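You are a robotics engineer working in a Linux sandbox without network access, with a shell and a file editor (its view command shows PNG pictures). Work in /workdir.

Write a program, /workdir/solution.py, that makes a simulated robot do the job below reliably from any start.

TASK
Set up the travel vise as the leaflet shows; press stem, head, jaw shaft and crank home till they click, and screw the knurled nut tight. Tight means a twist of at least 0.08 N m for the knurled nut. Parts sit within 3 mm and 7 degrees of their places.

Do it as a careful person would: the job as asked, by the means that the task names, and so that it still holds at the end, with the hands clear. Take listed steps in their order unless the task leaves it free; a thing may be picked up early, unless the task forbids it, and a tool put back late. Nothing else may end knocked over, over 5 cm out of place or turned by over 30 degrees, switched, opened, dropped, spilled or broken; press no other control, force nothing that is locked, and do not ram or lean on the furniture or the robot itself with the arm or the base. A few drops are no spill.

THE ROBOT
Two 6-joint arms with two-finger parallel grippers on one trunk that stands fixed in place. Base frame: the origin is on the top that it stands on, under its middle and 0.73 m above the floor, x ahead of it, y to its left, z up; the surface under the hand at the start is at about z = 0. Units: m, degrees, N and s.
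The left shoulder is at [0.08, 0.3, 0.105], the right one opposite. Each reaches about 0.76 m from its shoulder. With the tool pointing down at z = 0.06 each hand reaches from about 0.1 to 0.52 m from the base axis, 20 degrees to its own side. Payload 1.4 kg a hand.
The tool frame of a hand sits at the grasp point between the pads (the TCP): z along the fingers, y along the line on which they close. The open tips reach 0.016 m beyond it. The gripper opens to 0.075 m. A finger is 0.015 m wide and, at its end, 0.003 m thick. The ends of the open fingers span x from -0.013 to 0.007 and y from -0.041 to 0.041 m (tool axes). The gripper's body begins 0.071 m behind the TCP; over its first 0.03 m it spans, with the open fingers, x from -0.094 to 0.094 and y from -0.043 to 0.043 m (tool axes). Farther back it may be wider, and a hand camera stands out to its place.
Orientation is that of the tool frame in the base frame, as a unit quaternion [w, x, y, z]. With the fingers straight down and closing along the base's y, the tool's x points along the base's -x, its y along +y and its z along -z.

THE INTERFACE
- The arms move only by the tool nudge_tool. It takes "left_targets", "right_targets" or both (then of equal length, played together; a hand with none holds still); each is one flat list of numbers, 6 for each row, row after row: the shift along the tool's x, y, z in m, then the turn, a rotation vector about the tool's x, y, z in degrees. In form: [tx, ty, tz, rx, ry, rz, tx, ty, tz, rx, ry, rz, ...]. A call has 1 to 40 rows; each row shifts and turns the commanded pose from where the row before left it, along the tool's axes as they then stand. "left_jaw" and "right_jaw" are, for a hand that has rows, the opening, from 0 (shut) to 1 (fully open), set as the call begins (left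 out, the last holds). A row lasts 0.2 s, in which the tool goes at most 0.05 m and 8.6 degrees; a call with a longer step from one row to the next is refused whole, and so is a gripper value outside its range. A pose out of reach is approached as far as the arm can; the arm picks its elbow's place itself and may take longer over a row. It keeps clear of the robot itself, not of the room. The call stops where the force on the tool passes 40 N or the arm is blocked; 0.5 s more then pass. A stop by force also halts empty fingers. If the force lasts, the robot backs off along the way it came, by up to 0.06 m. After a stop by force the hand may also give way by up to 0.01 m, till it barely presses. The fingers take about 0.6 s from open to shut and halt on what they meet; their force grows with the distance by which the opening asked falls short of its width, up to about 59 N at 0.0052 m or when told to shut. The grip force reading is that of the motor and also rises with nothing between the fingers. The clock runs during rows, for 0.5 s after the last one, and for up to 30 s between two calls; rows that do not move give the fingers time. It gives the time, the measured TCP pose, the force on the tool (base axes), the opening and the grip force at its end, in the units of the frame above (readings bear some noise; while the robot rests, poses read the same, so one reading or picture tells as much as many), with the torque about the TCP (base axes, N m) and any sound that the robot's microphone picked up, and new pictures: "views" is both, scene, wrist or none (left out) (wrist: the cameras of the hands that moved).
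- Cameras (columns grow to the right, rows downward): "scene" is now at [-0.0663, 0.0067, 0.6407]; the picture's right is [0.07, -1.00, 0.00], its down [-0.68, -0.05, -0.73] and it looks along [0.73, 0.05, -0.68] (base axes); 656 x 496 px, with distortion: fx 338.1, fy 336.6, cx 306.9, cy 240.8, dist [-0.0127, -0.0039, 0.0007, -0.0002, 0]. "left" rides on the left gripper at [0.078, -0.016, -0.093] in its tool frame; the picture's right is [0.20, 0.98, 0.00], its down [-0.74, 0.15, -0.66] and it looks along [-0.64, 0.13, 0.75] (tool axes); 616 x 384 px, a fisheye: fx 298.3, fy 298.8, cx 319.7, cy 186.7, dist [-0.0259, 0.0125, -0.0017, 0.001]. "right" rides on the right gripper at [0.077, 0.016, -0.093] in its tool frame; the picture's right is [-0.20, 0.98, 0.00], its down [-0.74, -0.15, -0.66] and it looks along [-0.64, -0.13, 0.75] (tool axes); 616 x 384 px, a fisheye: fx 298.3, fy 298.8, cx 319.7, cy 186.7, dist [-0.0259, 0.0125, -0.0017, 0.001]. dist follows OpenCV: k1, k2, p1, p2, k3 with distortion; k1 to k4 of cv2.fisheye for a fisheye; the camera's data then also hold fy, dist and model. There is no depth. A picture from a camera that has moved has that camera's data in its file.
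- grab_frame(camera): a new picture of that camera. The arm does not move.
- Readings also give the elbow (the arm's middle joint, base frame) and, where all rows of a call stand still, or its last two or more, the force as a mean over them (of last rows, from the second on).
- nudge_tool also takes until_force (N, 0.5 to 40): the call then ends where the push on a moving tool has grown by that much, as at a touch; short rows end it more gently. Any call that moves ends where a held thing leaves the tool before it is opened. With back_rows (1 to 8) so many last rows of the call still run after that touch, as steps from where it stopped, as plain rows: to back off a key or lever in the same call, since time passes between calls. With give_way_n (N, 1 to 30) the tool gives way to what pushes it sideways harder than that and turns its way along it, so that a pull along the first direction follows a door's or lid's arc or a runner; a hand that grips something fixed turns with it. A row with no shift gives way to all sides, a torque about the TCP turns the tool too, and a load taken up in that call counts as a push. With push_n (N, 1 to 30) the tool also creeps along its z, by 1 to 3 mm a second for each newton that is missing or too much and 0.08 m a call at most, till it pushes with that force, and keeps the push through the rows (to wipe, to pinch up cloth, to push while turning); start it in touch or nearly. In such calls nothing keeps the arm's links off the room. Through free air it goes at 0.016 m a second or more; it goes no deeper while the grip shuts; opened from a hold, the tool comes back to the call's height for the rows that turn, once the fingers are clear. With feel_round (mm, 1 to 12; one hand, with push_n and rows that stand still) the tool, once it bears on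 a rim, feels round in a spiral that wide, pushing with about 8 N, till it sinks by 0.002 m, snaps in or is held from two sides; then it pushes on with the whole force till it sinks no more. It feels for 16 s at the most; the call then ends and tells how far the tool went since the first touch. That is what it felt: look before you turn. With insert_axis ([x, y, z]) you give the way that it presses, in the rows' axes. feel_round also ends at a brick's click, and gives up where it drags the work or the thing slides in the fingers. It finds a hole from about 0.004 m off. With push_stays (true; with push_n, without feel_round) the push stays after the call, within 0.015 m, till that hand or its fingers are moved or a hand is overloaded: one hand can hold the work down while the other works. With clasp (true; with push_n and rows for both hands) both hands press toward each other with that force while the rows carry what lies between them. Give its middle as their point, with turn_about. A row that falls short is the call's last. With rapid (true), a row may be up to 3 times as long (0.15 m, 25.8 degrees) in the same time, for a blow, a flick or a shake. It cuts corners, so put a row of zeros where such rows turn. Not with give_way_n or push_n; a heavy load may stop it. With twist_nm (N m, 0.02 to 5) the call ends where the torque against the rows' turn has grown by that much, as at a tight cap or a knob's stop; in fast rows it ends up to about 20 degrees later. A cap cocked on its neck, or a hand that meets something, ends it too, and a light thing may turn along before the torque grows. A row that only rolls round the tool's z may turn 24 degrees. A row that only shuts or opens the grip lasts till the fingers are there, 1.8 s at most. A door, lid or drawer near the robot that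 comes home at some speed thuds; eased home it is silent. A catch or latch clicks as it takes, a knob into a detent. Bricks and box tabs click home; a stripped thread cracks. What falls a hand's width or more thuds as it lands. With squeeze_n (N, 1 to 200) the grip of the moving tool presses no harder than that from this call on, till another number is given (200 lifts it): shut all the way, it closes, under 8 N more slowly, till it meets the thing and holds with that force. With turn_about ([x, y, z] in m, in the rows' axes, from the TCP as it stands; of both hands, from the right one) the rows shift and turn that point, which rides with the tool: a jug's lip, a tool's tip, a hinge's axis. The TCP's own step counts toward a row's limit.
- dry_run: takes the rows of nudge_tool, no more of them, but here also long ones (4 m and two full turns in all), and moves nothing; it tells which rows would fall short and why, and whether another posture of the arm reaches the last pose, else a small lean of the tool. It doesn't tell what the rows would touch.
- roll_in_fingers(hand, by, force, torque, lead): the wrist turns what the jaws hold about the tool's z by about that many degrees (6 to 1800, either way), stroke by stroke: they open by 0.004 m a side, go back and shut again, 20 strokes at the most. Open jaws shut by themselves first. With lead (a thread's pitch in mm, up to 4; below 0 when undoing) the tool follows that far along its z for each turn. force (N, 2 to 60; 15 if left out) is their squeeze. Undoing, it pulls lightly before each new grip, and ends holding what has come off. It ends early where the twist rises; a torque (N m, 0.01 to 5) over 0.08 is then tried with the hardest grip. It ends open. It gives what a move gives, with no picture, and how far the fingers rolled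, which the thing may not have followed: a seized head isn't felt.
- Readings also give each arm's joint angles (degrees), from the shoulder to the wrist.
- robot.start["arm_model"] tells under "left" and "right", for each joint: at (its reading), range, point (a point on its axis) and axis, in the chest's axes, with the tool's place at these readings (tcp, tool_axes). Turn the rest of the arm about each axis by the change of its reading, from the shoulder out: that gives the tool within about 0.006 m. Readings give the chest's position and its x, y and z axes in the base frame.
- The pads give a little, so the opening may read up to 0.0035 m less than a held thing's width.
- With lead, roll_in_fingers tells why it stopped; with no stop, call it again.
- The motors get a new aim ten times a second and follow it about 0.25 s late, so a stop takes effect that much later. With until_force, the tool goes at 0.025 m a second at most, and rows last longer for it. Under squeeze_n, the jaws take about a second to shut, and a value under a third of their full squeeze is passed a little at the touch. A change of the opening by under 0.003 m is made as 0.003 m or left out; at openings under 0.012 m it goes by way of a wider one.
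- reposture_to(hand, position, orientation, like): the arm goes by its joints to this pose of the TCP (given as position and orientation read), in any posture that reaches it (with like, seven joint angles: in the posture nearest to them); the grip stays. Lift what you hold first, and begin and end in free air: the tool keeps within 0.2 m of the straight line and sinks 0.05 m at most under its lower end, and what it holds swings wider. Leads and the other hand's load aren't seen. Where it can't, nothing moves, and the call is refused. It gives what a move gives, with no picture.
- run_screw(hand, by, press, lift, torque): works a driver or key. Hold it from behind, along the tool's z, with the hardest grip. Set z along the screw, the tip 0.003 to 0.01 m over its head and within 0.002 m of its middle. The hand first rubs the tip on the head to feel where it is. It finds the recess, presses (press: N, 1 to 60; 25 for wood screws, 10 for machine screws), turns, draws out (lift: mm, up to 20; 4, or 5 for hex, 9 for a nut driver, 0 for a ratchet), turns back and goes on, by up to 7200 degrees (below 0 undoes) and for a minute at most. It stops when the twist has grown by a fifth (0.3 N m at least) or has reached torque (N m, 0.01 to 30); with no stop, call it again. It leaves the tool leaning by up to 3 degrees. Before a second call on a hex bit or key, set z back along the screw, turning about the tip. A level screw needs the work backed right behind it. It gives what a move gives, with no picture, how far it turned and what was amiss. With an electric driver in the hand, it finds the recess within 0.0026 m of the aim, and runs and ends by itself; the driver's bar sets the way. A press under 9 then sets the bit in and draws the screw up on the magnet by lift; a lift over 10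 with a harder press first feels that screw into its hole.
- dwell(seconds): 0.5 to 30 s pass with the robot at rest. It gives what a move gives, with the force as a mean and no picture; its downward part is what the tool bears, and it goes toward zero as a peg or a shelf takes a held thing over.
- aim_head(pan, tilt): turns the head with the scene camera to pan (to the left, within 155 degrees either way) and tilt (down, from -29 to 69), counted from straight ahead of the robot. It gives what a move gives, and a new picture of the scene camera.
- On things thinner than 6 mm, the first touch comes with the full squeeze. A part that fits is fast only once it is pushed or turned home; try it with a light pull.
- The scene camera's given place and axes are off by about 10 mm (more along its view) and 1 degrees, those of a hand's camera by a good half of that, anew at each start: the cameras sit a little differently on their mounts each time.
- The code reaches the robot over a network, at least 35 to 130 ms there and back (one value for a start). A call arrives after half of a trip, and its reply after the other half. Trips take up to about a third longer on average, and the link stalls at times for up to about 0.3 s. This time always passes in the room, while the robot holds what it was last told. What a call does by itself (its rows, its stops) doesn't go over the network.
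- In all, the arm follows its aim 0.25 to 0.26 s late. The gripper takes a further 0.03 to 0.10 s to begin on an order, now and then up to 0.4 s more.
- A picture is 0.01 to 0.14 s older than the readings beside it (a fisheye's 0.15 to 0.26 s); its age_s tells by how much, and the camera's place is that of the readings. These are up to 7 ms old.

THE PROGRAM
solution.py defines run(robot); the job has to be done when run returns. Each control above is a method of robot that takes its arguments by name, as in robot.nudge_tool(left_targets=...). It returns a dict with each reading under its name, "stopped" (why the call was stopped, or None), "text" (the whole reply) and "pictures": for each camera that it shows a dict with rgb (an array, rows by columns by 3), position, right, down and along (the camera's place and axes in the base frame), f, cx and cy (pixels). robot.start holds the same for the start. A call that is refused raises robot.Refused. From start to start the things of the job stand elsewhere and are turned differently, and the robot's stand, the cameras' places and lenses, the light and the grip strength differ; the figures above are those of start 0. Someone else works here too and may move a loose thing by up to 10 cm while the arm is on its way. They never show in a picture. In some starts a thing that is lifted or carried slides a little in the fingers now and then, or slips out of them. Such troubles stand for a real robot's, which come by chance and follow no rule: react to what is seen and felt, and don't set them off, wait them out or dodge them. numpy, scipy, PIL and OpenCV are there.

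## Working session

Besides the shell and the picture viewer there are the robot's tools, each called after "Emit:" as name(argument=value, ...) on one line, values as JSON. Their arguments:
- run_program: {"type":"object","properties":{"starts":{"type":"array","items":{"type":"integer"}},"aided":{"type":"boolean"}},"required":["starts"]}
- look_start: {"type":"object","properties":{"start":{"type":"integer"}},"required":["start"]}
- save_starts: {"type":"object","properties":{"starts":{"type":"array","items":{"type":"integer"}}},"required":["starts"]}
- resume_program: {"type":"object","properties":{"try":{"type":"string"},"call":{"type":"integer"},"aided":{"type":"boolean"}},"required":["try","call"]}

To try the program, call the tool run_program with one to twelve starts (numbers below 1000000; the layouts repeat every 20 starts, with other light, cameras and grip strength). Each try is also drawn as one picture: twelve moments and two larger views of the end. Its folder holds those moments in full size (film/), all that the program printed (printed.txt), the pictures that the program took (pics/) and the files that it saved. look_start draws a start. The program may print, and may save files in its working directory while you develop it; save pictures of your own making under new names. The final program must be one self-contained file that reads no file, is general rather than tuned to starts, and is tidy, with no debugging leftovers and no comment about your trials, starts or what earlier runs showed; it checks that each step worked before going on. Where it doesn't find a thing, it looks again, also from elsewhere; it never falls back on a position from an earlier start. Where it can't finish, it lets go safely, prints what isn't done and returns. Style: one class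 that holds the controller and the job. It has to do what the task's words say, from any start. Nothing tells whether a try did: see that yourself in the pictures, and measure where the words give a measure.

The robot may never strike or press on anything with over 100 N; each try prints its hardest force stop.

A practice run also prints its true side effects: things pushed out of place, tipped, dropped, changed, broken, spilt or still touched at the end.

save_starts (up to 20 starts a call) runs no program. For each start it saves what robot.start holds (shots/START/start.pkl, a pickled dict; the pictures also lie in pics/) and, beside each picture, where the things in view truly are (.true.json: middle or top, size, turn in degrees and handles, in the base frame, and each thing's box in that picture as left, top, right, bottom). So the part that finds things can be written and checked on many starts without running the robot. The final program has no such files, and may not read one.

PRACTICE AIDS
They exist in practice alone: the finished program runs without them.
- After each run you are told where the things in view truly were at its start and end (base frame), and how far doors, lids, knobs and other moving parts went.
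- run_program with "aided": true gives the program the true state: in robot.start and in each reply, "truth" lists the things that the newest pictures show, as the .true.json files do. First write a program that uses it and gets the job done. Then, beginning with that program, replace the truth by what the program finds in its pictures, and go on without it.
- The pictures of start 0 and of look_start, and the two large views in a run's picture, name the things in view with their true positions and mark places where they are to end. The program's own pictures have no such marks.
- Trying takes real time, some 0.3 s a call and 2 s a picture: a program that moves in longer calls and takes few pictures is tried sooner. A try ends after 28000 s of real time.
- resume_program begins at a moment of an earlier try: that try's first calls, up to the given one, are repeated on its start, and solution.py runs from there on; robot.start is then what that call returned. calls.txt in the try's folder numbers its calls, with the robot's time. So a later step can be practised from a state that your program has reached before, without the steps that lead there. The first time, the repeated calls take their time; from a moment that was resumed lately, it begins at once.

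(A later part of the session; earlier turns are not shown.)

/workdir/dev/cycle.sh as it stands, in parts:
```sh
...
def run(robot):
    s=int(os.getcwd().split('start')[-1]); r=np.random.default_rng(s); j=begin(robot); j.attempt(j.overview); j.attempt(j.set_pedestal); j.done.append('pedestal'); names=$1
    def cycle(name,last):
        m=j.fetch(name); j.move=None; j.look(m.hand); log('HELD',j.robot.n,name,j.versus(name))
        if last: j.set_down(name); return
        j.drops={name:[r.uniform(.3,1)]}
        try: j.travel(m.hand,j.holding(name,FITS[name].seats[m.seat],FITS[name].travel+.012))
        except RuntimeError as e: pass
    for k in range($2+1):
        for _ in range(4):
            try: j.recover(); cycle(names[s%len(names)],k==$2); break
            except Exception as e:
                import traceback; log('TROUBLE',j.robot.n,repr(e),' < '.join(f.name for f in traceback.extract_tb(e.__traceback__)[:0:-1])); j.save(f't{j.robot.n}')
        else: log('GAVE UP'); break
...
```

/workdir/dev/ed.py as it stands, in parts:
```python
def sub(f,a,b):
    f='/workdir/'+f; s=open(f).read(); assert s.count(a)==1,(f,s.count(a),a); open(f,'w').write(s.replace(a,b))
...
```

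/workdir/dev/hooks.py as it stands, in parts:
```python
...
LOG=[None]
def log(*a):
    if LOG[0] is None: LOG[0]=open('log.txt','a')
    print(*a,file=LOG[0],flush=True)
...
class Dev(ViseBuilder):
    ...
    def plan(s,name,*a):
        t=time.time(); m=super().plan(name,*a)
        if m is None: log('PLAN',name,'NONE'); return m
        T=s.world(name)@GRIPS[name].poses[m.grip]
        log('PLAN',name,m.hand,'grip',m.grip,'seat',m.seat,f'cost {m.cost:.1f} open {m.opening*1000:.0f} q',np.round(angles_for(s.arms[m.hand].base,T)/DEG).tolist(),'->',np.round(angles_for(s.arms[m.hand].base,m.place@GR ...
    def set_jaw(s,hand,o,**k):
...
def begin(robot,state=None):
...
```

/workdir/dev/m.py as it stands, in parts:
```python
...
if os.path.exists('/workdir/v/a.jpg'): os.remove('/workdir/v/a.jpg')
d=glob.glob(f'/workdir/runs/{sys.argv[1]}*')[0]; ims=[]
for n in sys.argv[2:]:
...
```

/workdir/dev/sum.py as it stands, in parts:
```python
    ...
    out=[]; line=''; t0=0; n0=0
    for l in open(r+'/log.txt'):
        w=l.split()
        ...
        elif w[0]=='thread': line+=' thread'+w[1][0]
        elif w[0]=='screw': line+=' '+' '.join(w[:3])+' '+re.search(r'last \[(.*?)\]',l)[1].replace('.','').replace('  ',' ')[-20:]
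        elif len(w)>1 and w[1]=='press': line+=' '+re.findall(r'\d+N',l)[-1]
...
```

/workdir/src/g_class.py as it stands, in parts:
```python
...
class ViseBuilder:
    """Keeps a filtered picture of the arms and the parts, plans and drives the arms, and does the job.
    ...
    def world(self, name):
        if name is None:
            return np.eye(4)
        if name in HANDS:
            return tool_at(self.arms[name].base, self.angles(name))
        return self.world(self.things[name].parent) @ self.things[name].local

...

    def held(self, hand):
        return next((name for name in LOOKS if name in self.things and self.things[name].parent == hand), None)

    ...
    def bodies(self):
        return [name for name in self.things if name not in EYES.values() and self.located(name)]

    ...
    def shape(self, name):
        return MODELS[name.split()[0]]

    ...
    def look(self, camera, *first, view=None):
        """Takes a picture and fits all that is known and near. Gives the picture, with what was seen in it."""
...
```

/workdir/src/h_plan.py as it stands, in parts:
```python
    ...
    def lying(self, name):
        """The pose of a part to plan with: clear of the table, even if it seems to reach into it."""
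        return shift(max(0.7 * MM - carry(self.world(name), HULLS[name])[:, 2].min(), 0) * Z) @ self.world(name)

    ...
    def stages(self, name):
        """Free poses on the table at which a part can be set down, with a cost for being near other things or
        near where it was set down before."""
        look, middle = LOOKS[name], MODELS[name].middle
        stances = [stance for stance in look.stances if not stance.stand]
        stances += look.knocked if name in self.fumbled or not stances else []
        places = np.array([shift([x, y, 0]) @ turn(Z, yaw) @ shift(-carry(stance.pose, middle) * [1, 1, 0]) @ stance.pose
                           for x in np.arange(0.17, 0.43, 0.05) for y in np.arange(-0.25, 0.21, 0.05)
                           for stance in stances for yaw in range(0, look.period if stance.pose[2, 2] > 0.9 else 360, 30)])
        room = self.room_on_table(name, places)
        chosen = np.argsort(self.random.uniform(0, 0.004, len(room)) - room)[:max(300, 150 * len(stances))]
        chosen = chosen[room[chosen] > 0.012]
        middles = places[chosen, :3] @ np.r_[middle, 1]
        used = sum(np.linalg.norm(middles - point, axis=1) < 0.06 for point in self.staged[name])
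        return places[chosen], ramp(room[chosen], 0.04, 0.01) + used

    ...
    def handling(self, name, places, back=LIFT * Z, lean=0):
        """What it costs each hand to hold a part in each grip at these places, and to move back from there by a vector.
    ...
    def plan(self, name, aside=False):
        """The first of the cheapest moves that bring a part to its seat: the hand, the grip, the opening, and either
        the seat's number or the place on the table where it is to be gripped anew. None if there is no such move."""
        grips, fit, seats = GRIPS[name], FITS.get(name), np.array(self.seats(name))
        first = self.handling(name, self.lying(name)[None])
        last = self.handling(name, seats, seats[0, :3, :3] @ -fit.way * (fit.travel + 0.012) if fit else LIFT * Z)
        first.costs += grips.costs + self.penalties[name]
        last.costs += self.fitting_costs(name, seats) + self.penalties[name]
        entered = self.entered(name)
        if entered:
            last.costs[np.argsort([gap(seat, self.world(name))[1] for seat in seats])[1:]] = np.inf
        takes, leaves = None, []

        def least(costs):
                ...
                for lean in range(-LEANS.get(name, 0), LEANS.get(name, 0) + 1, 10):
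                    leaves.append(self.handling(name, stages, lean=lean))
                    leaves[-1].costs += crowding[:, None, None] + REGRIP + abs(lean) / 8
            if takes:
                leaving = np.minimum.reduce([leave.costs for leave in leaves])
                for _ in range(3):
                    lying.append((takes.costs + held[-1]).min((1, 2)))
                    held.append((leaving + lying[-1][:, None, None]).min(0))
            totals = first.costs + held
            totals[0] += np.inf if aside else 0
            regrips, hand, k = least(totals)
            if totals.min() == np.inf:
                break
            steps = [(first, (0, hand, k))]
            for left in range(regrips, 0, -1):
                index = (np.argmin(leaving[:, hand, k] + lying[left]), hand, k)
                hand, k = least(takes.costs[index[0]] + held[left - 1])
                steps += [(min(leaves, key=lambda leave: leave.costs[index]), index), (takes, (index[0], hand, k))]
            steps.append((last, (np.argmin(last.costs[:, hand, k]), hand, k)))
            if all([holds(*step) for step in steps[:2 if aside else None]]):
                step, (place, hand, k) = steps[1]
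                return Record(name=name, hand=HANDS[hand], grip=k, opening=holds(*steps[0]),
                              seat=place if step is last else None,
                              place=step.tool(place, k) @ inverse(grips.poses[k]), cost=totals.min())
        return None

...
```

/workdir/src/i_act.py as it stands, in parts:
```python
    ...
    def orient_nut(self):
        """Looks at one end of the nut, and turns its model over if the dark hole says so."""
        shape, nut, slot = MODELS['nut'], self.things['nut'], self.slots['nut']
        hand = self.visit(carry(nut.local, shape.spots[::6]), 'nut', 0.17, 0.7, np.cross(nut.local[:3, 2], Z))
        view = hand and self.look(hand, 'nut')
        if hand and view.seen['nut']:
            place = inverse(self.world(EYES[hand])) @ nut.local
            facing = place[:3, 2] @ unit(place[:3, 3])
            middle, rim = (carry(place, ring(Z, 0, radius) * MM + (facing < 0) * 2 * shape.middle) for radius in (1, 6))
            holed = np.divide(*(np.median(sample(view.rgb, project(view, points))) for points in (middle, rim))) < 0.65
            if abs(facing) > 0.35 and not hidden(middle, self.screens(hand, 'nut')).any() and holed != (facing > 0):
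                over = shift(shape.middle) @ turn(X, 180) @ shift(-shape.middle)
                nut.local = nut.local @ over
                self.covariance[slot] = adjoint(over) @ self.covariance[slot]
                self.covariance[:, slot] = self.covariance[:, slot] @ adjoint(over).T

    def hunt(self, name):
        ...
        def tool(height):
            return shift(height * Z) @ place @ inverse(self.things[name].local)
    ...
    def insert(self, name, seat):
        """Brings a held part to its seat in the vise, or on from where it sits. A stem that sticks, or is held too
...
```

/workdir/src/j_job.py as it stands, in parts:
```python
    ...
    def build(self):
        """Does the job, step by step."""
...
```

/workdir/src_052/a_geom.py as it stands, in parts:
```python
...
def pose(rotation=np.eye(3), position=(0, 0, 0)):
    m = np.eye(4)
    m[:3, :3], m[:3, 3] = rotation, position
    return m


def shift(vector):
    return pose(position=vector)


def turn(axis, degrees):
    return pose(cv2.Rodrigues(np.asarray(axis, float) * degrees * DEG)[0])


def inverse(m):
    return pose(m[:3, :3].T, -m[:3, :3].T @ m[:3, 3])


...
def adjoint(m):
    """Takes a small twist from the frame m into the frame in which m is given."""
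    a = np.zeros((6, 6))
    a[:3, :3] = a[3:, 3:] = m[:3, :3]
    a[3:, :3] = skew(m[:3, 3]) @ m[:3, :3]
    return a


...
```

Emit:
run_program(starts=[0,1,2,3,4,5,6,7], aided=true)

```text
start 0: the program ran to its end; ended at 559 s after 412 calls; force stops 0; side effects: none; picture: runs/053_start0/film.png
truly, at the start (base frame, m): vise pedestal middle [0.458, -0.019, 0.016], turned -177.0 degrees; brass sleeve middle [0.467, 0.079, 0.018], turned -114.0 degrees; bobbin rest middle [0.292, 0.137, 0.023], turned 70.0 degrees; sight screen middle [0.45, -0.23, 0.033], turned 129.0 degrees; square stem middle [0.485, 0.17, 0.06], turned -90.0 degrees; vise head middle [0.345, -0.186, 0.011], turned -93.0 degrees; jaw shaft middle [0.305, -0.03, 0.024], turned 90.0 degrees; rotary crank middle [0.421, 0.211, 0.008], turned 131.0 degrees; knurled nut middle [0.373, -0.12, 0.007], turned -169.0 degrees; sun gear middle [0.39, 0.315, 0.021], turned -80.0 degrees; crank knob middle [0.318, 0.312, 0.01], turned -90.0 degrees; planet gear middle [0.475, 0.325, 0.006], turned -67.0 degrees; planet gear middle [0.405, 0.39, 0.006], turned -44.0 degrees; crank arm middle [0.314, 0.397, 0.009], turned -102.0 degrees; planet gear middle [0.485, 0.405, 0.006], turned -90.0 degrees; pin cap middle [0.303, 0.49, 0.006], turned -90.0 degrees
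truly, at the end (base frame, m): vise pedestal middle [0.203, -0.089, 0.016], turned -74.0 degrees; brass sleeve middle [0.467, 0.079, 0.018], turned -114.0 degrees; bobbin rest middle [0.292, 0.137, 0.023], turned 70.0 degrees; square stem middle [0.485, 0.17, 0.06], turned -90.0 degrees; vise head middle [0.345, -0.186, 0.011], turned -93.0 degrees; jaw shaft middle [0.305, -0.03, 0.024], turned 90.0 degrees; rotary crank middle [0.421, 0.211, 0.008], turned 131.0 degrees; knurled nut middle [0.378, 0.05, 0.007], turned 167.0 degrees; crank arm middle [0.314, 0.397, 0.009], turned -102.0 degrees; crank knob middle [0.318, 0.312, 0.01], turned -90.0 degrees; travel vise leaflet middle [0.644, -0.02, 0.133], turned -90.0 degrees; pin cap middle [0.303, 0.49, 0.006], turned -90.0 degrees; sun gear middle [0.39, 0.315, 0.021], turned -80.0 degrees; planet gear middle [0.405, 0.39, 0.006], turned -44.0 degrees; pin cap middle [0.299, 0.545, 0.006], turned -90.0 degrees; planet gear middle [0.475, 0.325, 0.006], turned -67.0 degrees

start 1: the program ran to its end; ended at 631 s after 463 calls; force stops 0; side effects: none; picture: runs/053_start1/film.png
truly, at the start (base frame, m): vise pedestal middle [0.139, -0.016, 0.016], turned -90.0 degrees; brass sleeve middle [0.205, 0.293, 0.018], turned 168.0 degrees; bobbin rest middle [0.212, -0.185, 0.023], turned -19.0 degrees; sight screen middle [0.335, -0.294, 0.033], turned -4.0 degrees; square stem middle [0.435, 0.22, 0.06], turned -90.0 degrees; vise head middle [0.399, -0.115, 0.011], turned -121.0 degrees; jaw shaft middle [0.255, 0.02, 0.024], turned 90.0 degrees; rotary crank middle [0.295, 0.127, 0.008], turned 48.0 degrees; knurled nut middle [0.254, -0.106, 0.007], turned -123.0 degrees;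 sun gear middle [0.34, 0.365, 0.021], turned -80.0 degrees; planet gear middle [0.425, 0.375, 0.006], turned -67.0 degrees; crank knob middle [0.268, 0.362, 0.01], turned -90.0 degrees; planet gear middle [0.355, 0.44, 0.006], turned -44.0 degrees; planet gear middle [0.435, 0.455, 0.006], turned -90.0 degrees; crank arm middle [0.264, 0.447, 0.009], turned -102.0 degrees; pin cap middle [0.253, 0.54, 0.006], turned -90.0 degrees
truly, at the end (base frame, m): vise pedestal middle [0.187, -0.091, 0.016], turned -77.0 degrees; brass sleeve middle [0.205, 0.293, 0.018], turned 168.0 degrees; bobbin rest middle [0.223, 0.202, 0.023], turned 28.0 degrees; sight screen middle [0.335, -0.294, 0.033], turned -4.0 degrees; square stem middle [0.435, 0.22, 0.06], turned -90.0 degrees; vise head middle [0.36, -0.15, 0.011], turned -136.0 degrees; jaw shaft middle [0.255, 0.02, 0.024], turned 90.0 degrees; rotary crank middle [0.295, 0.127, 0.008], turned 48.0 degrees; knurled nut middle [0.315, -0.148, 0.007], turned 152.0 degrees; crank knob middle [0.268, 0.362, 0.01], turned -90.0 degrees; sun gear middle [0.34, 0.365, 0.021], turned -80.0 degrees; crank arm middle [0.264, 0.447, 0.009], turned -102.0 degrees; planet gear middle [0.355, 0.44, 0.006], turned -44.0 degrees; pin cap middle [0.253, 0.54, 0.006], turned -90.0 degrees; planet gear middle [0.425, 0.375, 0.006], turned -67.0 degrees; planet gear middle [0.435, 0.455, 0.006], turned -90.0 degrees

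start 2: the program ran to its end; ended at 1457 s after 1011 calls; force stops 0; side effects: none; picture: runs/053_start2/film.png
truly, at the start (base frame, m): vise pedestal middle [0.393, -0.033, 0.016], turned -35.0 degrees; brass sleeve middle [0.391, 0.251, 0.018], turned 13.0 degrees; bobbin rest middle [0.338, -0.212, 0.023], turned -55.0 degrees; sight screen middle [0.135, 0.04, 0.033], turned -113.0 degrees; square stem middle [0.435, 0.22, 0.06], turned -90.0 degrees; vise head middle [0.336, 0.147, 0.011], turned -147.0 degrees; jaw shaft middle [0.255, 0.02, 0.024], turned 90.0 degrees; rotary crank middle [0.225, 0.168, 0.008], turned -1.0 degrees; knurled nut middle [0.415, 0.14, 0.007], turned -155.0 degrees; sun gear middle [0.34, 0.365, 0.021], turned -80.0 degrees; planet gear middle [0.425, 0.375, 0.006], turned -67.0 degrees; crank knob middle [0.268, 0.362, 0.01], turned -90.0 degrees; planet gear middle [0.355, 0.44, 0.006], turned -44.0 degrees; planet gear middle [0.435, 0.455, 0.006], turned -90.0 degrees; crank arm middle [0.264, 0.447, 0.009], turned -102.0 degrees; pin cap middle [0.253, 0.54, 0.006], turned -90.0 degrees
truly, at the end (base frame, m): vise pedestal middle [0.19, -0.095, 0.016], turned -76.0 degrees; brass sleeve middle [0.391, 0.251, 0.018], turned 13.0 degrees; bobbin rest middle [0.338, -0.212, 0.023], turned -56.0 degrees; sight screen middle [0.42, -0.202, 0.033], turned 91.0 degrees; square stem middle [0.435, 0.22, 0.06], turned -90.0 degrees; vise head middle [0.336, 0.147, 0.011], turned -147.0 degrees; jaw shaft middle [0.255, 0.02, 0.024], turned 54.0 degrees; rotary crank middle [0.224, 0.172, 0.008], turned -3.0 degrees; knurled nut middle [0.279, 0.02, 0.009], turned -145.0 degrees; travel vise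 leaflet middle [0.594, 0.03, 0.133], turned -90.0 degrees; planet gear middle [0.355, 0.44, 0.006], turned -44.0 degrees; crank arm middle [0.264, 0.447, 0.009], turned -102.0 degrees
trouble: stopped in row 4 (left hand): the held thing left the tool; the commanded pose is now the measured one

start 3: the program ran to its end; ended at 727 s after 523 calls; force stops 0; side effects: none; picture: runs/053_start3/film.png
truly, at the start (base frame, m): vise pedestal middle [0.185, -0.028, 0.016], turned -113.0 degrees; brass sleeve middle [0.499, -0.01, 0.018], turned -8.0 degrees; bobbin rest middle [0.264, -0.191, 0.023], turned -32.0 degrees; sight screen middle [0.432, -0.277, 0.033], turned 17.0 degrees; square stem middle [0.485, 0.17, 0.06], turned -90.0 degrees; vise head middle [0.375, -0.047, 0.011], turned -46.0 degrees; jaw shaft middle [0.305, -0.03, 0.024], turned 90.0 degrees; rotary crank middle [0.359, 0.174, 0.008], turned -30.0 degrees; knurled nut middle [0.198, 0.198, 0.007], turned 132.0 degrees; sun gear middle [0.39, 0.315, 0.021], turned -80.0 degrees; crank knob middle [0.318, 0.312, 0.01], turned -90.0 degrees; planet gear middle [0.475, 0.325, 0.006], turned -67.0 degrees; planet gear middle [0.405, 0.39, 0.006], turned -44.0 degrees; crank arm middle [0.314, 0.397, 0.009], turned -102.0 degrees; planet gear middle [0.485, 0.405, 0.006], turned -90.0 degrees; pin cap middle [0.303, 0.49, 0.006], turned -90.0 degrees
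truly, at the end (base frame, m): vise pedestal middle [0.19, -0.094, 0.016], turned -75.0 degrees; brass sleeve middle [0.499, -0.01, 0.018], turned -8.0 degrees; bobbin rest middle [0.263, 0.15, 0.023], turned -93.0 degrees; sight screen middle [0.432, -0.277, 0.033], turned 17.0 degrees; square stem middle [0.485, 0.17, 0.06], turned -90.0 degrees; vise head middle [0.375, -0.047, 0.011], turned -46.0 degrees; jaw shaft middle [0.305, -0.03, 0.024], turned 118.0 degrees; rotary crank middle [0.359, 0.174, 0.008], turned -30.0 degrees; knurled nut middle [0.415, -0.098, 0.007], turned 139.0 degrees; travel vise leaflet middle [0.634, -0.009, 0.133], turned -88.0 degrees; crank arm middle [0.314, 0.397, 0.009], turned -102.0 degrees; crank knob middle [0.318, 0.312, 0.01], turned -90.0 degrees; pin cap middle [0.303, 0.49, 0.006], turned -90.0 degrees; sun gear middle [0.39, 0.315, 0.021], turned -80.0 degrees; planet gear middle [0.405, 0.39, 0.006], turned -44.0 degrees; pin cap middle [0.299, 0.545, 0.006], turned -90.0 degrees

start 4: the program ran to its end; ended at 608 s after 420 calls; force stops 0; side effects: none; picture: runs/053_start4/film.png
truly, at the start (base frame, m): vise pedestal middle [0.193, 0.167, 0.016], turned 31.0 degrees; brass sleeve middle [0.453, 0.081, 0.018], turned 71.0 degrees; bobbin rest middle [0.186, -0.026, 0.023], turned 47.0 degrees; sight screen middle [0.436, -0.209, 0.033], turned -83.0 degrees; square stem middle [0.485, 0.22, 0.06], turned -90.0 degrees; vise head middle [0.463, 0.003, 0.011], turned -110.0 degrees; jaw shaft middle [0.305, 0.02, 0.024], turned 90.0 degrees; rotary crank middle [0.261, 0.328, 0.008], turned -99.0 degrees; knurled nut middle [0.365, -0.056, 0.007], turned 91.0 degrees; sun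 gear middle [0.39, 0.365, 0.021], turned -80.0 degrees; crank knob middle [0.318, 0.362, 0.01], turned -90.0 degrees; planet gear middle [0.475, 0.375, 0.006], turned -67.0 degrees; planet gear middle [0.405, 0.44, 0.006], turned -44.0 degrees; crank arm middle [0.314, 0.447, 0.009], turned -102.0 degrees; planet gear middle [0.485, 0.455, 0.006], turned -90.0 degrees; pin cap middle [0.303, 0.54, 0.006], turned -90.0 degrees
truly, at the end (base frame, m): vise pedestal middle [0.182, -0.093, 0.016], turned -77.0 degrees; brass sleeve middle [0.453, 0.081, 0.018], turned 71.0 degrees; bobbin rest middle [0.361, 0.196, 0.023], turned 60.0 degrees; sight screen middle [0.436, -0.209, 0.033], turned -83.0 degrees; square stem middle [0.485, 0.22, 0.06], turned -90.0 degrees; vise head middle [0.463, 0.003, 0.011], turned -110.0 degrees; jaw shaft middle [0.305, 0.02, 0.024], turned 90.0 degrees; rotary crank middle [0.261, 0.328, 0.008], turned -99.0 degrees; knurled nut middle [0.361, -0.249, 0.007], turned 76.0 degrees; crank knob middle [0.318, 0.362, 0.01], turned -90.0 degrees; crank arm middle [0.314, 0.447, 0.009], turned -102.0 degrees; sun gear middle [0.39, 0.365, 0.021], turned -80.0 degrees; pin cap middle [0.303, 0.54, 0.006], turned -90.0 degrees; planet gear middle [0.405, 0.44, 0.006], turned -44.0 degrees; pin cap middle [0.299, 0.595, 0.006], turned -90.0 degrees; planet gear middle [0.475, 0.375, 0.006], turned -67.0 degrees

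start 5: the program ran to its end; ended at 1134 s after 742 calls; force stops 0; side effects: none; picture: runs/053_start5/film.png
truly, at the start (base frame, m): vise pedestal middle [0.433, -0.068, 0.016], turned 78.0 degrees; brass sleeve middle [0.462, 0.052, 0.018], turned 66.0 degrees; bobbin rest middle [0.201, -0.099, 0.023], turned -94.0 degrees; sight screen middle [0.386, -0.276, 0.033], turned 68.0 degrees; square stem middle [0.485, 0.12, 0.06], turned -90.0 degrees; vise head middle [0.359, 0.189, 0.011], turned -136.0 degrees; jaw shaft middle [0.305, -0.08, 0.024], turned 90.0 degrees; rotary crank middle [0.329, 0.066, 0.008], turned 112.0 degrees; knurled nut middle [0.222, 0.012, 0.007], turned -79.0 degrees; sun gear middle [0.39, 0.265, 0.021], turned -80.0 degrees; planet gear middle [0.405, 0.34, 0.006], turned -44.0 degrees; crank knob middle [0.318, 0.262, 0.01], turned -90.0 degrees; planet gear middle [0.475, 0.275, 0.006], turned -67.0 degrees; crank arm middle [0.314, 0.347, 0.009], turned -102.0 degrees; planet gear middle [0.485, 0.355, 0.006], turned -90.0 degrees; pin cap middle [0.303, 0.44, 0.006], turned -90.0 degrees
truly, at the end (base frame, m): vise pedestal middle [0.196, -0.093, 0.016], turned -75.0 degrees; brass sleeve middle [0.462, 0.052, 0.018], turned 66.0 degrees; bobbin rest middle [0.167, 0.144, 0.023], turned -3.0 degrees; sight screen middle [0.386, -0.276, 0.033], turned 68.0 degrees; square stem middle [0.485, 0.12, 0.06], turned -90.0 degrees; vise head middle [0.359, 0.189, 0.011], turned -136.0 degrees; jaw shaft middle [0.305, -0.08, 0.024], turned 90.0 degrees; rotary crank middle [0.329, 0.066, 0.008], turned 112.0 degrees; knurled nut middle [0.417, 0.152, 0.007], turned 122.0 degrees; sun gear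 middle [0.39, 0.265, 0.021], turned -80.0 degrees; planet gear middle [0.475, 0.275, 0.006], turned -67.0 degrees; crank knob middle [0.318, 0.262, 0.01], turned -90.0 degrees; planet gear middle [0.405, 0.34, 0.006], turned -44.0 degrees; planet gear middle [0.485, 0.355, 0.006], turned -90.0 degrees; crank arm middle [0.314, 0.347, 0.009], turned -102.0 degrees; travel vise leaflet middle [0.63, -0.068, 0.133], turned -92.0 degrees

start 6: the program ran to its end; ended at 813 s after 584 calls; force stops 0; side effects: none; picture: runs/053_start6/film.png
truly, at the start (base frame, m): vise pedestal middle [0.416, -0.072, 0.016], turned 96.0 degrees; brass sleeve middle [0.266, 0.072, 0.018], turned -66.0 degrees; bobbin rest middle [0.399, -0.241, 0.023], turned 132.0 degrees; sight screen middle [0.153, -0.041, 0.033], turned -40.0 degrees; square stem middle [0.485, 0.17, 0.06], turned -90.0 degrees; vise head middle [0.27, 0.23, 0.011], turned -92.0 degrees; jaw shaft middle [0.305, -0.03, 0.024], turned 90.0 degrees; rotary crank middle [0.382, 0.083, 0.008], turned -15.0 degrees; knurled nut middle [0.292, -0.13, 0.007], turned -90.0 degrees; sun gear middle [0.39, 0.315, 0.021], turned -80.0 degrees; crank knob middle [0.318, 0.312, 0.01], turned -90.0 degrees; planet gear middle [0.475, 0.325, 0.006], turned -67.0 degrees; planet gear middle [0.405, 0.39, 0.006], turned -44.0 degrees; crank arm middle [0.314, 0.397, 0.009], turned -102.0 degrees; planet gear middle [0.485, 0.405, 0.006], turned -90.0 degrees; pin cap middle [0.303, 0.49, 0.006], turned -90.0 degrees
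truly, at the end (base frame, m): vise pedestal middle [0.192, -0.093, 0.016], turned -76.0 degrees; brass sleeve middle [0.266, 0.072, 0.018], turned -66.0 degrees; bobbin rest middle [0.399, -0.241, 0.023], turned 132.0 degrees; sight screen middle [0.37, 0.197, 0.033], turned 29.0 degrees; square stem middle [0.485, 0.17, 0.06], turned -90.0 degrees; vise head middle [0.27, 0.23, 0.011], turned -92.0 degrees; jaw shaft middle [0.305, -0.03, 0.024], turned 64.0 degrees; rotary crank middle [0.382, 0.083, 0.008], turned -15.0 degrees; knurled nut middle [0.319, -0.152, 0.007], turned -175.0 degrees; crank arm middle [0.314, 0.397, 0.009], turned -102.0 degrees; crank knob middle [0.318, 0.312, 0.01], turned -90.0 degrees; pin cap middle [0.303, 0.49, 0.006], turned -90.0 degrees; sun gear middle [0.39, 0.315, 0.021], turned -80.0 degrees; planet gear middle [0.405, 0.39, 0.006], turned -44.0 degrees; pin cap middle [0.299, 0.545, 0.006], turned -90.0 degrees; travel vise leaflet middle [0.617, -0.07, 0.133], turned -90.0 degrees

start 7: the program ran to its end; ended at 635 s after 476 calls; force stops 0; side effects: none; picture: runs/053_start7/film.png
truly, at the start (base frame, m): vise pedestal middle [0.372, 0.131, 0.016], turned 74.0 degrees; brass sleeve middle [0.505, 0.243, 0.018], turned -29.0 degrees; bobbin rest middle [0.353, -0.148, 0.023], turned -14.0 degrees; sight screen middle [0.203, -0.043, 0.033], turned -88.0 degrees; square stem middle [0.485, 0.17, 0.06], turned -90.0 degrees; vise head middle [0.363, -0.02, 0.011], turned -174.0 degrees; jaw shaft middle [0.305, -0.03, 0.024], turned 90.0 degrees; rotary crank middle [0.489, 0.045, 0.008], turned 8.0 degrees; knurled nut middle [0.236, 0.065, 0.007], turned -6.0 degrees; sun gear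 middle [0.39, 0.315, 0.021], turned -80.0 degrees; crank knob middle [0.318, 0.312, 0.01], turned -90.0 degrees; planet gear middle [0.475, 0.325, 0.006], turned -67.0 degrees; planet gear middle [0.405, 0.39, 0.006], turned -44.0 degrees; crank arm middle [0.314, 0.397, 0.009], turned -102.0 degrees; planet gear middle [0.485, 0.405, 0.006], turned -90.0 degrees; pin cap middle [0.303, 0.49, 0.006], turned -90.0 degrees
truly, at the end (base frame, m): vise pedestal middle [0.2, -0.093, 0.016], turned -77.0 degrees; brass sleeve middle [0.505, 0.243, 0.018], turned -29.0 degrees; bobbin rest middle [0.353, -0.148, 0.023], turned -14.0 degrees; sight screen middle [0.179, 0.144, 0.033], turned 0.0 degrees; square stem middle [0.485, 0.17, 0.06], turned -90.0 degrees; vise head middle [0.363, -0.02, 0.011], turned -174.0 degrees; jaw shaft middle [0.305, -0.03, 0.024], turned 90.0 degrees; rotary crank middle [0.489, 0.045, 0.008], turned 8.0 degrees; knurled nut middle [0.428, -0.248, 0.007], turned 158.0 degrees; crank arm middle [0.314, 0.397, 0.009], turned -102.0 degrees; crank knob middle [0.318, 0.312, 0.01], turned -90.0 degrees; pin cap middle [0.303, 0.49, 0.006], turned -90.0 degrees; sun gear middle [0.39, 0.315, 0.021], turned -80.0 degrees; planet gear middle [0.405, 0.39, 0.006], turned -44.0 degrees; pin cap middle [0.299, 0.545, 0.006], turned -90.0 degrees; travel vise leaflet middle [0.644, -0.02, 0.133], turned -90.0 degrees
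```

```bash
cd /workdir; cat > dev/cyc.py <<'E'
"""cyc.py runid : summary of drop cycles"""
import sys,glob,re,os
for r in sorted(glob.glob(f'/workdir/runs/{sys.argv[1]}*')):
    line=''; n0=0
    for l in open(r+'/log.txt'):
        w=l.split()
        if not w: continue
        tilt=w[w.index('tilt')+1] if 'tilt' in w else '-'
        if w[0]=='PLAN': line+=' '+(w[2][0].upper()+('>' if w[6]=='None' else '') if w[2]!='NONE' else 'NONE')
        elif w[0]=='ORIENT':
            a,b=re.findall(r'\[(.*?)\]',l)[:2]; z=float(b.split()[2]); line+=f" o{'f' if a.split()!=b.split() and abs(float(a.split()[0])+float(b.split()[0]))+abs(float(a.split()[1])+float(b.split()[1]))+abs(float(a.split()[2])+z)<.5 else ''}{ {1:'U',0:'S',-1:'D'}[round(z)]}/{tilt}"
        elif w[0]=='PERCH': line+=f' perch{w[3][0]}/{tilt}'
        elif w[0]=='HELD': line+=f' HELD:{w[2]}/{tilt}({int(w[1])-n0});'; n0=int(w[1])
        elif w[0]=='spot' and w[4]=='False': line+='?'
        elif w[0]=='TROUBLE' and 'forced' not in l: line+='\n   !! '+l[8:].strip().replace('; the commanded pose is now the measured one','')[:170]+'\n   '
        elif w[0]=='GAVE': line+=' GAVE UP'
        elif w[0]=='==' and w[2]=='set_pedestal': line=''; n0=int(w[4])
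    print(os.path.basename(r),line)
E
python dev/cyc.py 053
```

```text
053_start0  R HELD:nut/2(17);
   !! in recover 56 dropped follow < set_down < recover
   
   !! 56 RuntimeError('dropped') follow < set_down < recover < recover
    oS/90 R> oS/90 L> oU/0 R HELD:nut/1(109);
   !! in recover 165 dropped follow < set_down < recover
   
   !! 165 RuntimeError('dropped') follow < set_down < recover < recover
    oU/0 L> oU/0 R HELD:nut/0(66);
   !! in recover 231 dropped follow < set_down < recover
   
   !! 231 RuntimeError('dropped') follow < set_down < recover < recover
    oU/0 R HELD:nut/0(30);
   !! in recover 261 dropped follow < set_down < recover
   
   !! 261 RuntimeError('dropped') follow < set_down < recover < recover
    oU/0 R HELD:nut/1(31);
   !! in recover 292 dropped follow < set_down < recover
   
   !! 292 RuntimeError('dropped') follow < set_down < recover < recover
    oS/90 R> oS/90 L> oU/0 R HELD:nut/1(106);
053_start1  R HELD:nut/2(19);
   !! in recover 158 dropped follow < set_down < recover
   
   !! 158 RuntimeError('dropped') follow < set_down < recover < recover
    oU/0 R HELD:nut/1(25);
   !! in recover 183 dropped follow < set_down < recover
   
   !! 183 RuntimeError('dropped') follow < set_down < recover < recover
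    oU/0 R HELD:nut/0(28);
   !! in recover 211 dropped follow < set_down < recover
   
   !! 211 RuntimeError('dropped') follow < set_down < recover < recover
    oU/0 R HELD:nut/1(29);
   !! in recover 240 dropped follow < set_down < recover
   
   !! 240 RuntimeError('dropped') follow < set_down < recover < recover
    oS/90 R>
   !! 263 RuntimeError('stopped in row 6 (right hand): the held thing left the tool') drive < glide < pick < fetch < cycle
    oS/90 L> oU/0 R HELD:nut/1(89);
   !! in recover 329 dropped follow < set_down < recover
   
   !! 329 RuntimeError('dropped') follow < set_down < recover < recover
    oD/180 L> oS/90 R>
   !! 405 RuntimeError('a pose was out of reach') drive < set_jaw < set_jaw < let_go < lower < put < fetch < cycle
   ? oU/0 R HELD:nut/0(120);
053_start2  L HELD:nut/0(20);
   !! in recover 126 dropped follow < set_down < recover
   
   !! 126 RuntimeError('dropped') follow < set_down < recover < recover
    ofS/90 NONE oS/90 NONE oS/90 NONE oS/90 NONE oU/0 R HELD:nut/1(178);
   !! in recover 303 dropped follow < set_down < recover
   
   !! 303 RuntimeError('dropped') follow < set_down < recover < recover
    oD/180 NONE oD/180 NONE oD/180 NONE oD/180 NONE oD/180 NONE oD/180 NONE
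   !! 489 RuntimeError('the nut could not be taken') fetch < cycle
    NONE oD/180 NONE oD/180 NONE oD/180 NONE oS/90 NONE? oS/90 NONE
   !! 689 RuntimeError('the nut could not be taken') fetch < cycle
    NONE oS/90 NONE oS/90 NONE oS/90 NONE oU/0 R HELD:nut/1(555);
   !! in recover 858 dropped follow < set_down < recover
   
   !! 858 RuntimeError('dropped') follow < set_down < recover < recover
    ofS/90 NONE oS/90 NONE oS/90 NONE oS/90 NONE perchT/90 ofS/90 NONE
   !! 1011 RuntimeError('the nut lies where no hand can get at it') plan_haul < haul < fetch < cycle
    NONE
   !! 1011 RuntimeError('the nut lies where no hand can get at it') plan_haul < haul < fetch < cycle
    NONE
   !! 1011 RuntimeError('the nut lies where no hand can get at it') plan_haul < haul < fetch < cycle
    GAVE UP
053_start3  R HELD:nut/0(19);
   !! in recover 100 dropped follow < set_down < recover
   
   !! 100 RuntimeError('dropped') follow < set_down < recover < recover
    oS/90 L> oU/0 R HELD:nut/1(73);
   !! in recover 173 dropped follow < set_down < recover
   
   !! 173 RuntimeError('dropped') follow < set_down < recover < recover
    perchT/24 oU/24 R HELD:nut/21(36);
   !! in recover 209 dropped follow < set_down < recover
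   
   !! 209 RuntimeError('dropped') follow < set_down < recover < recover
    ofD/180 R> ofD/180 R> oD/180 L> oS/90 R> oU/0 R HELD:nut/1(174);
   !! in recover 383 dropped follow < set_down < recover
   
   !! 383 RuntimeError('dropped') follow < set_down < recover < recover
    oD/180 R> oS/90 L> oU/0 R HELD:nut/1(100);
   !! in recover 483 dropped follow < set_down < recover
   
   !! 483 RuntimeError('dropped') follow < set_down < recover < recover
    oU/0 R HELD:nut/1(30);
053_start4  R HELD:nut/1(20);
   !! in recover 94 dropped follow < set_down < recover
   
   !! 94 RuntimeError('dropped') follow < set_down < recover < recover
    oS/90 L> oU/0 R HELD:nut/1(64);
   !! in recover 158 dropped follow < set_down < recover
   
   !! 158 RuntimeError('dropped') follow < set_down < recover < recover
    oD/180 R> oS/90 L> oU/0 R HELD:nut/0(105);
   !! in recover 263 dropped follow < set_down < recover
   
   !! 263 RuntimeError('dropped') follow < set_down < recover < recover
    oS/90 R> oU/0 R HELD:nut/2(64);
   !! in recover 327 dropped follow < set_down < recover
   
   !! 327 RuntimeError('dropped') follow < set_down < recover < recover
    oU/0 R HELD:nut/0(23);
   !! in recover 350 dropped follow < set_down < recover
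   
   !! 350 RuntimeError('dropped') follow < set_down < recover < recover
    oS/90 R> oU/0 R HELD:nut/0(60);
053_start5  R HELD:nut/1(20);
   !! in recover 133 dropped follow < set_down < recover
   
   !! 133 RuntimeError('dropped') follow < set_down < recover < recover
    oD/180 R> oS/90 L> oU/0 R HELD:nut/1(110);
   !! in recover 243 dropped follow < set_down < recover
   
   !! 243 RuntimeError('dropped') follow < set_down < recover < recover
    ofD/180 R> oD/180 R> oD/180 R> oD/180 R> oD/180 R> oS/90 L> oU/0 R HELD:nut/0(245);
   !! in recover 488 dropped follow < set_down < recover
   
   !! 488 RuntimeError('dropped') follow < set_down < recover < recover
    oD/180 R> oS/90 L> oU/0 R HELD:nut/0(106);
   !! in recover 594 dropped follow < set_down < recover
   
   !! 594 RuntimeError('dropped') follow < set_down < recover < recover
    oD/180 R> oS/90 L> oU/0 R HELD:nut/1(106);
   !! in recover 700 dropped follow < set_down < recover
   
   !! 700 RuntimeError('dropped') follow < set_down < recover < recover
    perchT/22 oU/22 L HELD:nut/21(32);
053_start6  R HELD:nut/0(16);
   !! in recover 87 dropped follow < set_down < recover
   
   !! 87 RuntimeError('dropped') follow < set_down < recover < recover
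    oU/0 R HELD:nut/1(30);
   !! in recover 116 dropped follow < set_down < recover
   
   !! 116 RuntimeError('dropped') follow < set_down < recover < recover
    oS/90 R> oS/90 L> oU/0 R HELD:nut/1(101);
   !! in recover 217 dropped follow < set_down < recover
   
   !! 217 RuntimeError('dropped') follow < set_down < recover < recover
    oD/180 R> oS/90 L> oU/0 R HELD:nut/1(102);
   !! in recover 319 dropped follow < set_down < recover
   
   !! 319 RuntimeError('dropped') follow < set_down < recover < recover
    oS/90 L> ofS/90 L> oU/0 R HELD:nut/1(112);
   !! in recover 431 dropped follow < set_down < recover
   
   !! 431 RuntimeError('dropped') follow < set_down < recover < recover
    ofD/180 R> oD/180 R> oS/90 L> oU/0 R HELD:nut/1(143);
053_start7  R HELD:nut/1(20);
   !! in recover 101 dropped follow < set_down < recover
   
   !! 101 RuntimeError('dropped') follow < set_down < recover < recover
    oU/0 R HELD:nut/1(25);
   !! in recover 126 dropped follow < set_down < recover
   
   !! 126 RuntimeError('dropped') follow < set_down < recover < recover
    oD/180 L> ofS/90 L> oU/0 R HELD:nut/1(102);
   !! in recover 228 dropped follow < set_down < recover
   
   !! 228 RuntimeError('dropped') follow < set_down < recover < recover
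    oS/90 L> ofS/90 R> oU/0 R HELD:nut/1(102);
   !! in recover 330 dropped follow < set_down < recover
   
   !! 330 RuntimeError('dropped') follow < set_down < recover < recover
    oU/0 R HELD:nut/1(24);
   !! in recover 354 dropped follow < set_down < recover
   
   !! 354 RuntimeError('dropped') follow < set_down < recover < recover
    ofS/90 R> oS/90 R> oU/0 R HELD:nut/1(110);
```

```bash
cd /workdir; grep -n "# 40[0-9]" runs/053_start1/log.txt | cut -c1-400; grep -n "PLAN" runs/053_start1/log.txt | tail -3; grep -n "PLAN\|ORIENT" runs/053_start2/log.txt | head -8 | cut -c1-200; cd dev; python t41.py 053_start2 t489 nut 2>&1 | tail -3; cat > t45.py <<'E'
from hooks import *
os.chdir('/workdir/v'); LOG[0]=sys.stdout
run,tag,n=sys.argv[1:]
j=begin(Record(start={},Refused=Exception),f'/workdir/runs/{run}/state_{tag}.pkl')
print('offs',[np.round(a.offset/DEG,1).tolist() for a in j.arms.values()])
cnt={}
def passable(name,hand,grips,k,tool,back,more=()):
    r=ViseBuilder.passable(j,name,hand,grips,k,tool,back,more); key=(hand,'seat' if tool[2,3]>.1 else 'table',bool(r)); cnt[key]=cnt.get(key,0)+1; return r
j.passable=passable; t=time.time(); j.plan(n); print(cnt,time.time()-t)
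E
python t45.py 053_start2 t489 nut
```

```text
194:   # 405 nudge_tool None right hand out of reach, approached as far as the arm can: row 1 (row 1: the arm can't take that pose from this posture; short by 0.0 m and 3.0 degrees)
176:PLAN nut left grip 974 seat None cost 23.0 open 42 q [-78.0, -7.0, 142.0, 40.0, 71.0, 105.0] -> [-43.0, 31.0, 91.0, 47.0, 129.0, 74.0] [323.0, -44.0, 15.0] 2.8s
186:PLAN nut right grip 887 seat None cost 13.2 open 30 q [41.0, 3.0, 133.0, 6.0, 77.0, -16.0] -> [22.0, 37.0, 86.0, 75.0, 83.0, 21.0] [324.0, -150.0, 4.0] 1.4s
205:PLAN nut right grip 232 seat 6 cost 1.0 open 42 q [34.0, 8.0, 120.0, 47.0, 110.0, 75.0] -> [62.0, -8.0, 103.0, 65.0, 91.0, 2.0] [188.0, -58.0, 145.0] 0.4s
14:PLAN screen left grip 17 seat None cost 3.1 open 46 q [-70.0, -7.0, 135.0, 44.0, 97.0, 40.0] -> [-59.0, -21.0, 145.0, 56.0, 80.0, -89.0] [132.0, 155.0, 0.0] 1.0s
23:PLAN screen left grip 18 seat None cost 3.1 open 34 q [-80.0, -11.0, 139.0, 52.0, 90.0, 41.0] -> [-48.0, -20.0, 145.0, 54.0, 90.0, -78.0] [132.0, 155.0, 0.0] 0.7s
34:PLAN screen right grip 61 seat None cost 5.2 open 34 q [81.0, 41.0, 72.0, 64.0, 70.0, -77.0] -> [7.0, 18.0, 107.0, 35.0, 92.0, 7.0] [439.0, -256.0, 0.0] 3.3s
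42:PLAN pedestal right grip 25 seat 0 cost 0.0 open 42 q [44.0, 36.0, 79.0, 56.0, 88.0, -12.0] -> [60.0, 4.0, 122.0, 47.0, 97.0, 46.0] [185.0, -60.0, 0.0] 0.1s
53:PLAN nut left grip 232 seat 11 cost 2.1 open 42 q [-23.0, 21.0, 104.0, 36.0, 96.0, 18.0] -> [-70.0, 16.0, 78.0, 68.0, 97.0, 20.0] [185.0, -59.0, 144.0] 0.2s
71:ORIENT 133 [-0.9 -0.4  0. ] [0.9 0.4 0. ] at [411.1, 102.5, 7.3] yaw 159.0 err [4.1, 1.5, -1.7] tyaw 115.0 tilt 90
72:PLAN nut NONE
80:ORIENT 171 [-0.5  0.9  0. ] [-0.5  0.9  0. ] at [320.1, -261.3, 7.5] yaw -101.7 err [3.1, 2.7, -1.5] tyaw -153.0 tilt 90
right 7 880 0.8 [ 62.  -8. 104.  65.  86. -12.] 0.042 []
right 10 808 0.8 [ 63.  -9. 104.  65.  91.   3.] 0.042 []
right passable 182
offs [[0.4, -0.6, 0.7, -1.3, -0.2, 1.6], [-0.1, 0.0, -0.1, -0.8, -0.5, -0.6]]
PLAN nut NONE
{('right', 'table', True): 9, ('right', 'table', False): 6, ('left', 'table', True): 3, ('left', 'table', False): 7, ('right', 'seat', True): 3} 1.2884025573730469
```

```bash
cd /workdir/dev; cat >> t45.py <<'E'
print(np.round(j.world(n)[:3]*[1,1,1,1000],2))
st,cr=j.stages(n); print(len(st),np.unique(np.round(st[:,2,2]),return_counts=True))
first=j.handling(n,j.lying(n)[None]); print('first',np.isfinite(first.costs).sum((0,2)))
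for u in (1,0,-1):
    s=st[np.round(st[:,2,2])==u]; print(u,np.unique(np.round((s@np.r_[MODELS[n].middle,1])[:,:2]*1000),axis=0).tolist())
print([(b,np.round(j.world(b)[:2,3]*1000).tolist()) for b in j.bodies()]); print([np.round(c[0][0].middle[:2]*1000).tolist() for c in j.clutter])
E
python t45.py 053_start2 t489 nut
```

```text
offs [[0.4, -0.6, 0.7, -1.3, -0.2, 1.6], [-0.1, 0.0, -0.1, -0.8, -0.5, -0.6]]
PLAN nut NONE
{('right', 'table', True): 9, ('right', 'table', False): 6, ('left', 'table', True): 3, ('left', 'table', False): 7, ('right', 'seat', True): 3} 1.1193029880523682
[[ -1.    -0.03  -0.   319.95]
 [ -0.03   1.     0.    44.78]
 [  0.     0.    -1.    13.07]]
450 (array([-1.,  0.,  1.]), array([220, 213,  17]))
first [6 6]
1 [[170.0, 200.0], [320.0, -250.0], [320.0, -100.0], [320.0, -50.0], [320.0, -0.0], [320.0, 50.0], [370.0, -100.0], [370.0, -50.0], [370.0, -0.0], [370.0, 50.0], [370.0, 100.0], [420.0, -100.0], [420.0, -50.0], [420.0, -0.0], [420.0, 50.0], [420.0, 100.0], [420.0, 150.0]]
0 [[170.0, 150.0], [170.0, 200.0], [320.0, -250.0], [320.0, -100.0], [320.0, -50.0], [320.0, -0.0], [320.0, 50.0], [320.0, 100.0], [370.0, -100.0], [370.0, -50.0], [370.0, -0.0], [370.0, 50.0], [370.0, 100.0], [370.0, 200.0], [420.0, -100.0], [420.0, -50.0], [420.0, -0.0], [420.0, 50.0], [420.0, 100.0], [420.0, 150.0]]
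-1 [[170.0, 150.0], [170.0, 200.0], [320.0, -250.0], [320.0, -100.0], [320.0, -50.0], [320.0, -0.0], [320.0, 50.0], [370.0, -100.0], [370.0, -50.0], [370.0, -0.0], [370.0, 50.0], [370.0, 100.0], [370.0, 200.0], [420.0, -100.0], [420.0, -50.0], [420.0, -0.0], [420.0, 50.0], [420.0, 100.0], [420.0, 150.0]]
[('leaflet 0', [497.0, 592.0]), ('leaflet 1', [508.0, 43.0]), ('pedestal', [187.0, -59.0]), ('rest', [309.0, -155.0]), ('cradle', [259.0, 34.0]), ('shaft', [259.0, 34.0]), ('holder', [436.0, 224.0]), ('stem', [436.0, 224.0]), ('head', [334.0, 154.0]), ('crank', [213.0, 181.0]), ('sleeve', [390.0, 254.0]), ('screen', [440.0, -257.0]), ('nut', [320.0, 45.0])]
[[263.0, 437.0], [268.0, 354.0], [320.0, -374.0], [348.0, 517.0], [343.0, 360.0], [353.0, 431.0], [424.0, 367.0], [431.0, 446.0]]
```

```bash
cd /workdir; sed -n 186,197p runs/053_start1/log.txt | cut -c1-200; sed -n 400,407p runs/053_start1/calls.txt | cut -c1-260; cd dev; python - <<'E'
from hooks import *
os.chdir('/workdir/v')
j=begin(Record(start={},Refused=Exception),'/workdir/runs/053_start1/state_t405.pkl')
a=j.arms['right']; print(a.q/DEG,a.aim/DEG,a.offset/DEG,j.now['right_joint angles'],j.now['right_force'])
E
```

```text
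PLAN nut right grip 887 seat None cost 13.2 open 30 q [41.0, 3.0, 133.0, 6.0, 77.0, -16.0] -> [22.0, 37.0, 86.0, 75.0, 83.0, 21.0] [324.0, -150.0, 4.0] 1.4s
 look 376 r nut 74 d4.9,0.5; pede 89 d1.9,0.4  
 look 378 r nut 69 d0.8,0.3; pede 86 d0.6,0.1  
 jaw 386 right 0 -> 16.7 58.6
 look 388 r nut 88 d5.8,4.6  
 settle 389 395 [0.1, 1.0, 0.3, 4.2, -0.6, -0.5]
 look 396 r nut 85 d2.2,5.0  
 settle 396 402 [0.1, 0.9, 0.2, 4.2, -0.7, -0.6]
   # 405 nudge_tool None right hand out of reach, approached as far as the arm can: row 1 (row 1: the arm can't take that pose from this posture; short by 0.0 m and 3.0 degrees)
TROUBLE 405 RuntimeError('a pose was out of reach') drive < set_jaw < set_jaw < let_go < lower < put < fetch < cycle
== checkpoint t405 call 405 t 569.9 offs [[2.0, 0.7, -0.3, 0.5, 2.4, -0.1], [0.8, -0.3, -0.4, -2.2, 0.4, -1.0]]
 settle 407 413 [-1.5, -1.2, 1.2, -5.6, 7.7, 0.3]
400 565.2 s nudge_tool
401 566.0 s nudge_tool
402 566.8 s nudge_tool
403 567.7 s nudge_tool
404 568.5 s nudge_tool
405 569.9 s nudge_tool
406 570.8 s nudge_tool
407 576.8 s nudge_tool
[20.56 35.43 86.56 79.94 79.53 20.75] [20.56 35.43 86.56 79.94 79.53 20.75] [ 0.83 -0.26 -0.38 -2.21  0.37 -0.99] [20.6, 35.4, 0.0, 86.6, 80.0, 79.5, 20.8] [-0.8, -0.4, 0.2]
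```

```bash
cd /workdir; python - <<'E'
import sys; sys.path.insert(0,'dev')
from ed import *
sub('src/i_act.py','''        shape, nut, slot = MODELS['nut'], self.things['nut'], self.slots['nut']
''','''        shape, nut = MODELS['nut'], self.things['nut']
''')
sub('src/i_act.py','''                over = shift(shape.middle) @ turn(X, 180) @ shift(-shape.middle)
                nut.local = nut.local @ over
                self.covariance[slot] = adjoint(over) @ self.covariance[slot]
                self.covariance[:, slot] = self.covariance[:, slot] @ adjoint(over).T
''','''                self.reframe('nut', shift(shape.middle) @ turn(X, 180) @ shift(-shape.middle))
''')
sub('src/g_class.py','''    def held(self, hand):''','''    def reframe(self, name, change):
        """Turns the model of a part into a pose that looks the same."""
        slot, back = self.slots[name], adjoint(inverse(change))
        self.things[name].local = self.things[name].local @ change
        self.covariance[slot] = back @ self.covariance[slot]
        self.covariance[:, slot] = self.covariance[:, slot] @ back.T

    def held(self, hand):''')
sub('src/h_plan.py','''        first = self.handling(name, self.lying(name)[None])
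''','''        rolls = range(0, 360, 15 if name == 'nut' and self.world(name)[2, 2] < 0.9 else 360)
        first = self.handling(name, self.lying(name) @ np.array([turn(Z, roll) for roll in rolls]))
''')
sub('src/h_plan.py','''            totals = first.costs + held
''','''            totals = first.costs.min(0) + held
''')
sub('src/h_plan.py','''            steps = [(first, (0, hand, k))]
''','''            roll = np.argmin(first.costs[:, hand, k])
            steps = [(first, (roll, hand, k))]
''')
sub('src/h_plan.py','''                step, (place, hand, k) = steps[1]
''','''                step, (place, hand, k) = steps[1]
                self.reframe(name, turn(Z, rolls[roll]))
''')
sub('src/h_plan.py','''for yaw in range(0, look.period if stance.pose[2, 2] > 0.9 else 360, 30)])''','''for yaw in range(0, 360, 30)])''')
sub('dev/hooks.py',"np.round(m.place[:3,3]*1000).tolist(),f'","np.round(m.place[:3,3]*1000).tolist(),np.round(m.place[2,:3],2),f'")
E
cd dev; python t45.py 053_start2 t489 nut | head -3; cat t24.py
```

```text
offs [[0.4, -0.6, 0.7, -1.3, -0.2, 1.6], [-0.1, 0.0, -0.1, -0.8, -0.5, -0.6]]
PLAN nut right grip 975 seat None cost 21.0 open 42 q [36.0, 35.0, 94.0, 49.0, 60.0, 95.0] -> [24.0, 43.0, 73.0, 70.0, 50.0, -98.0] [423.0, -56.0, 13.0] [ 0.94  0.   -0.34] 1.5s
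{('left', 'table', False): 6, ('left', 'table', True): 7, ('right', 'table', False): 8, ('right', 'table', True): 7, ('right', 'seat', True): 3} 1.4686028957366943
from t11 import *
rng=np.random.default_rng(0)
for n in sys.argv[1:] or FITS:
  for si,stance in enumerate(LOOKS[n].stances+LOOKS[n].knocked):
    if stance.stand: continue
    out=f'{n} {si} up {np.round(stance.pose[2,:3],1)}:'
    for trial in range(5):
        j=world_of(0); j.lay('pedestal',j.site,1,1); j.done=['pedestal']
        for o in FITS:
            if o==n: break
            j.attach(o,FITS[o].parent,FITS[o].seats[0],spread(1,1)); j.done.append(o)
        for o in FITS:
            if o not in j.done and o!=n: j.things.pop(o)
        while True:
            P=shift([rng.uniform(.15,.48),rng.uniform(-.3,.3),0])@turn(Z,rng.uniform(0,360))@stance.pose
            if j.room_on_table(n,P[None],False)[0]>.01: break
        j.lay(n,P,1,1); out+=' |'; j.fumbled.add(n)
        for k in range(5):
            t=time.time(); m=j.plan(n); out+=f'({time.time()-t:.0f}s)' if time.time()-t>6 else ''
            if m is None: out+=' !!'; break
            out+=f" {m.hand[0].upper()}{m.cost:.0f}"
            if m.seat is not None: break
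            j.lay(n,m.place,1,1)
    print(out,flush=True)
```

```bash
cd /workdir/dev; python t24.py nut sleeve 2>&1 | grep -v PLAN; cd ..; cp -r src src_054; cat > dev/rdrop.sh <<'H'
#!/bin/bash
# rdrop.sh K SEED: K random forced drops a start
cat > /workdir/solution.py <<G
import sys; sys.path.insert(0,'/workdir/dev')
from hooks import *
def run(robot):
    s=int(os.getcwd().split('start')[-1]); r=np.random.default_rng(s); names=['pedestal',*FITS]
    j=begin(robot); j.drops={names[(s*$1+k)%9]:[r.uniform(.3,1)] for k in range($1)}; log('drops',j.drops)
    j.build()
G
H
bash dev/rdrop.sh 4
```

```text
nut 0 up [0. 0. 1.]: | R1 | R1 | R1 | R1 | R1
nut 1 up [1. 0. 0.]: | L9 R1 | R14 R11 R1 | L14 L9 R1 | R14 R11 R1 | R9 R1
nut 2 up [ 0.  0. -1.]: | L21 L9 R1 | L21 L9 R1 | L21 L9 R1 | L21 L9 R1 | R21 L11 R1
sleeve 0 up [0. 0. 1.]: | L0 | R0 | R0 | R0 | R0
sleeve 1 up [1. 0. 0.]: | L8 R0 | L7 R0 | L10 R7 R0 | L7 R0 | L7 R0
```

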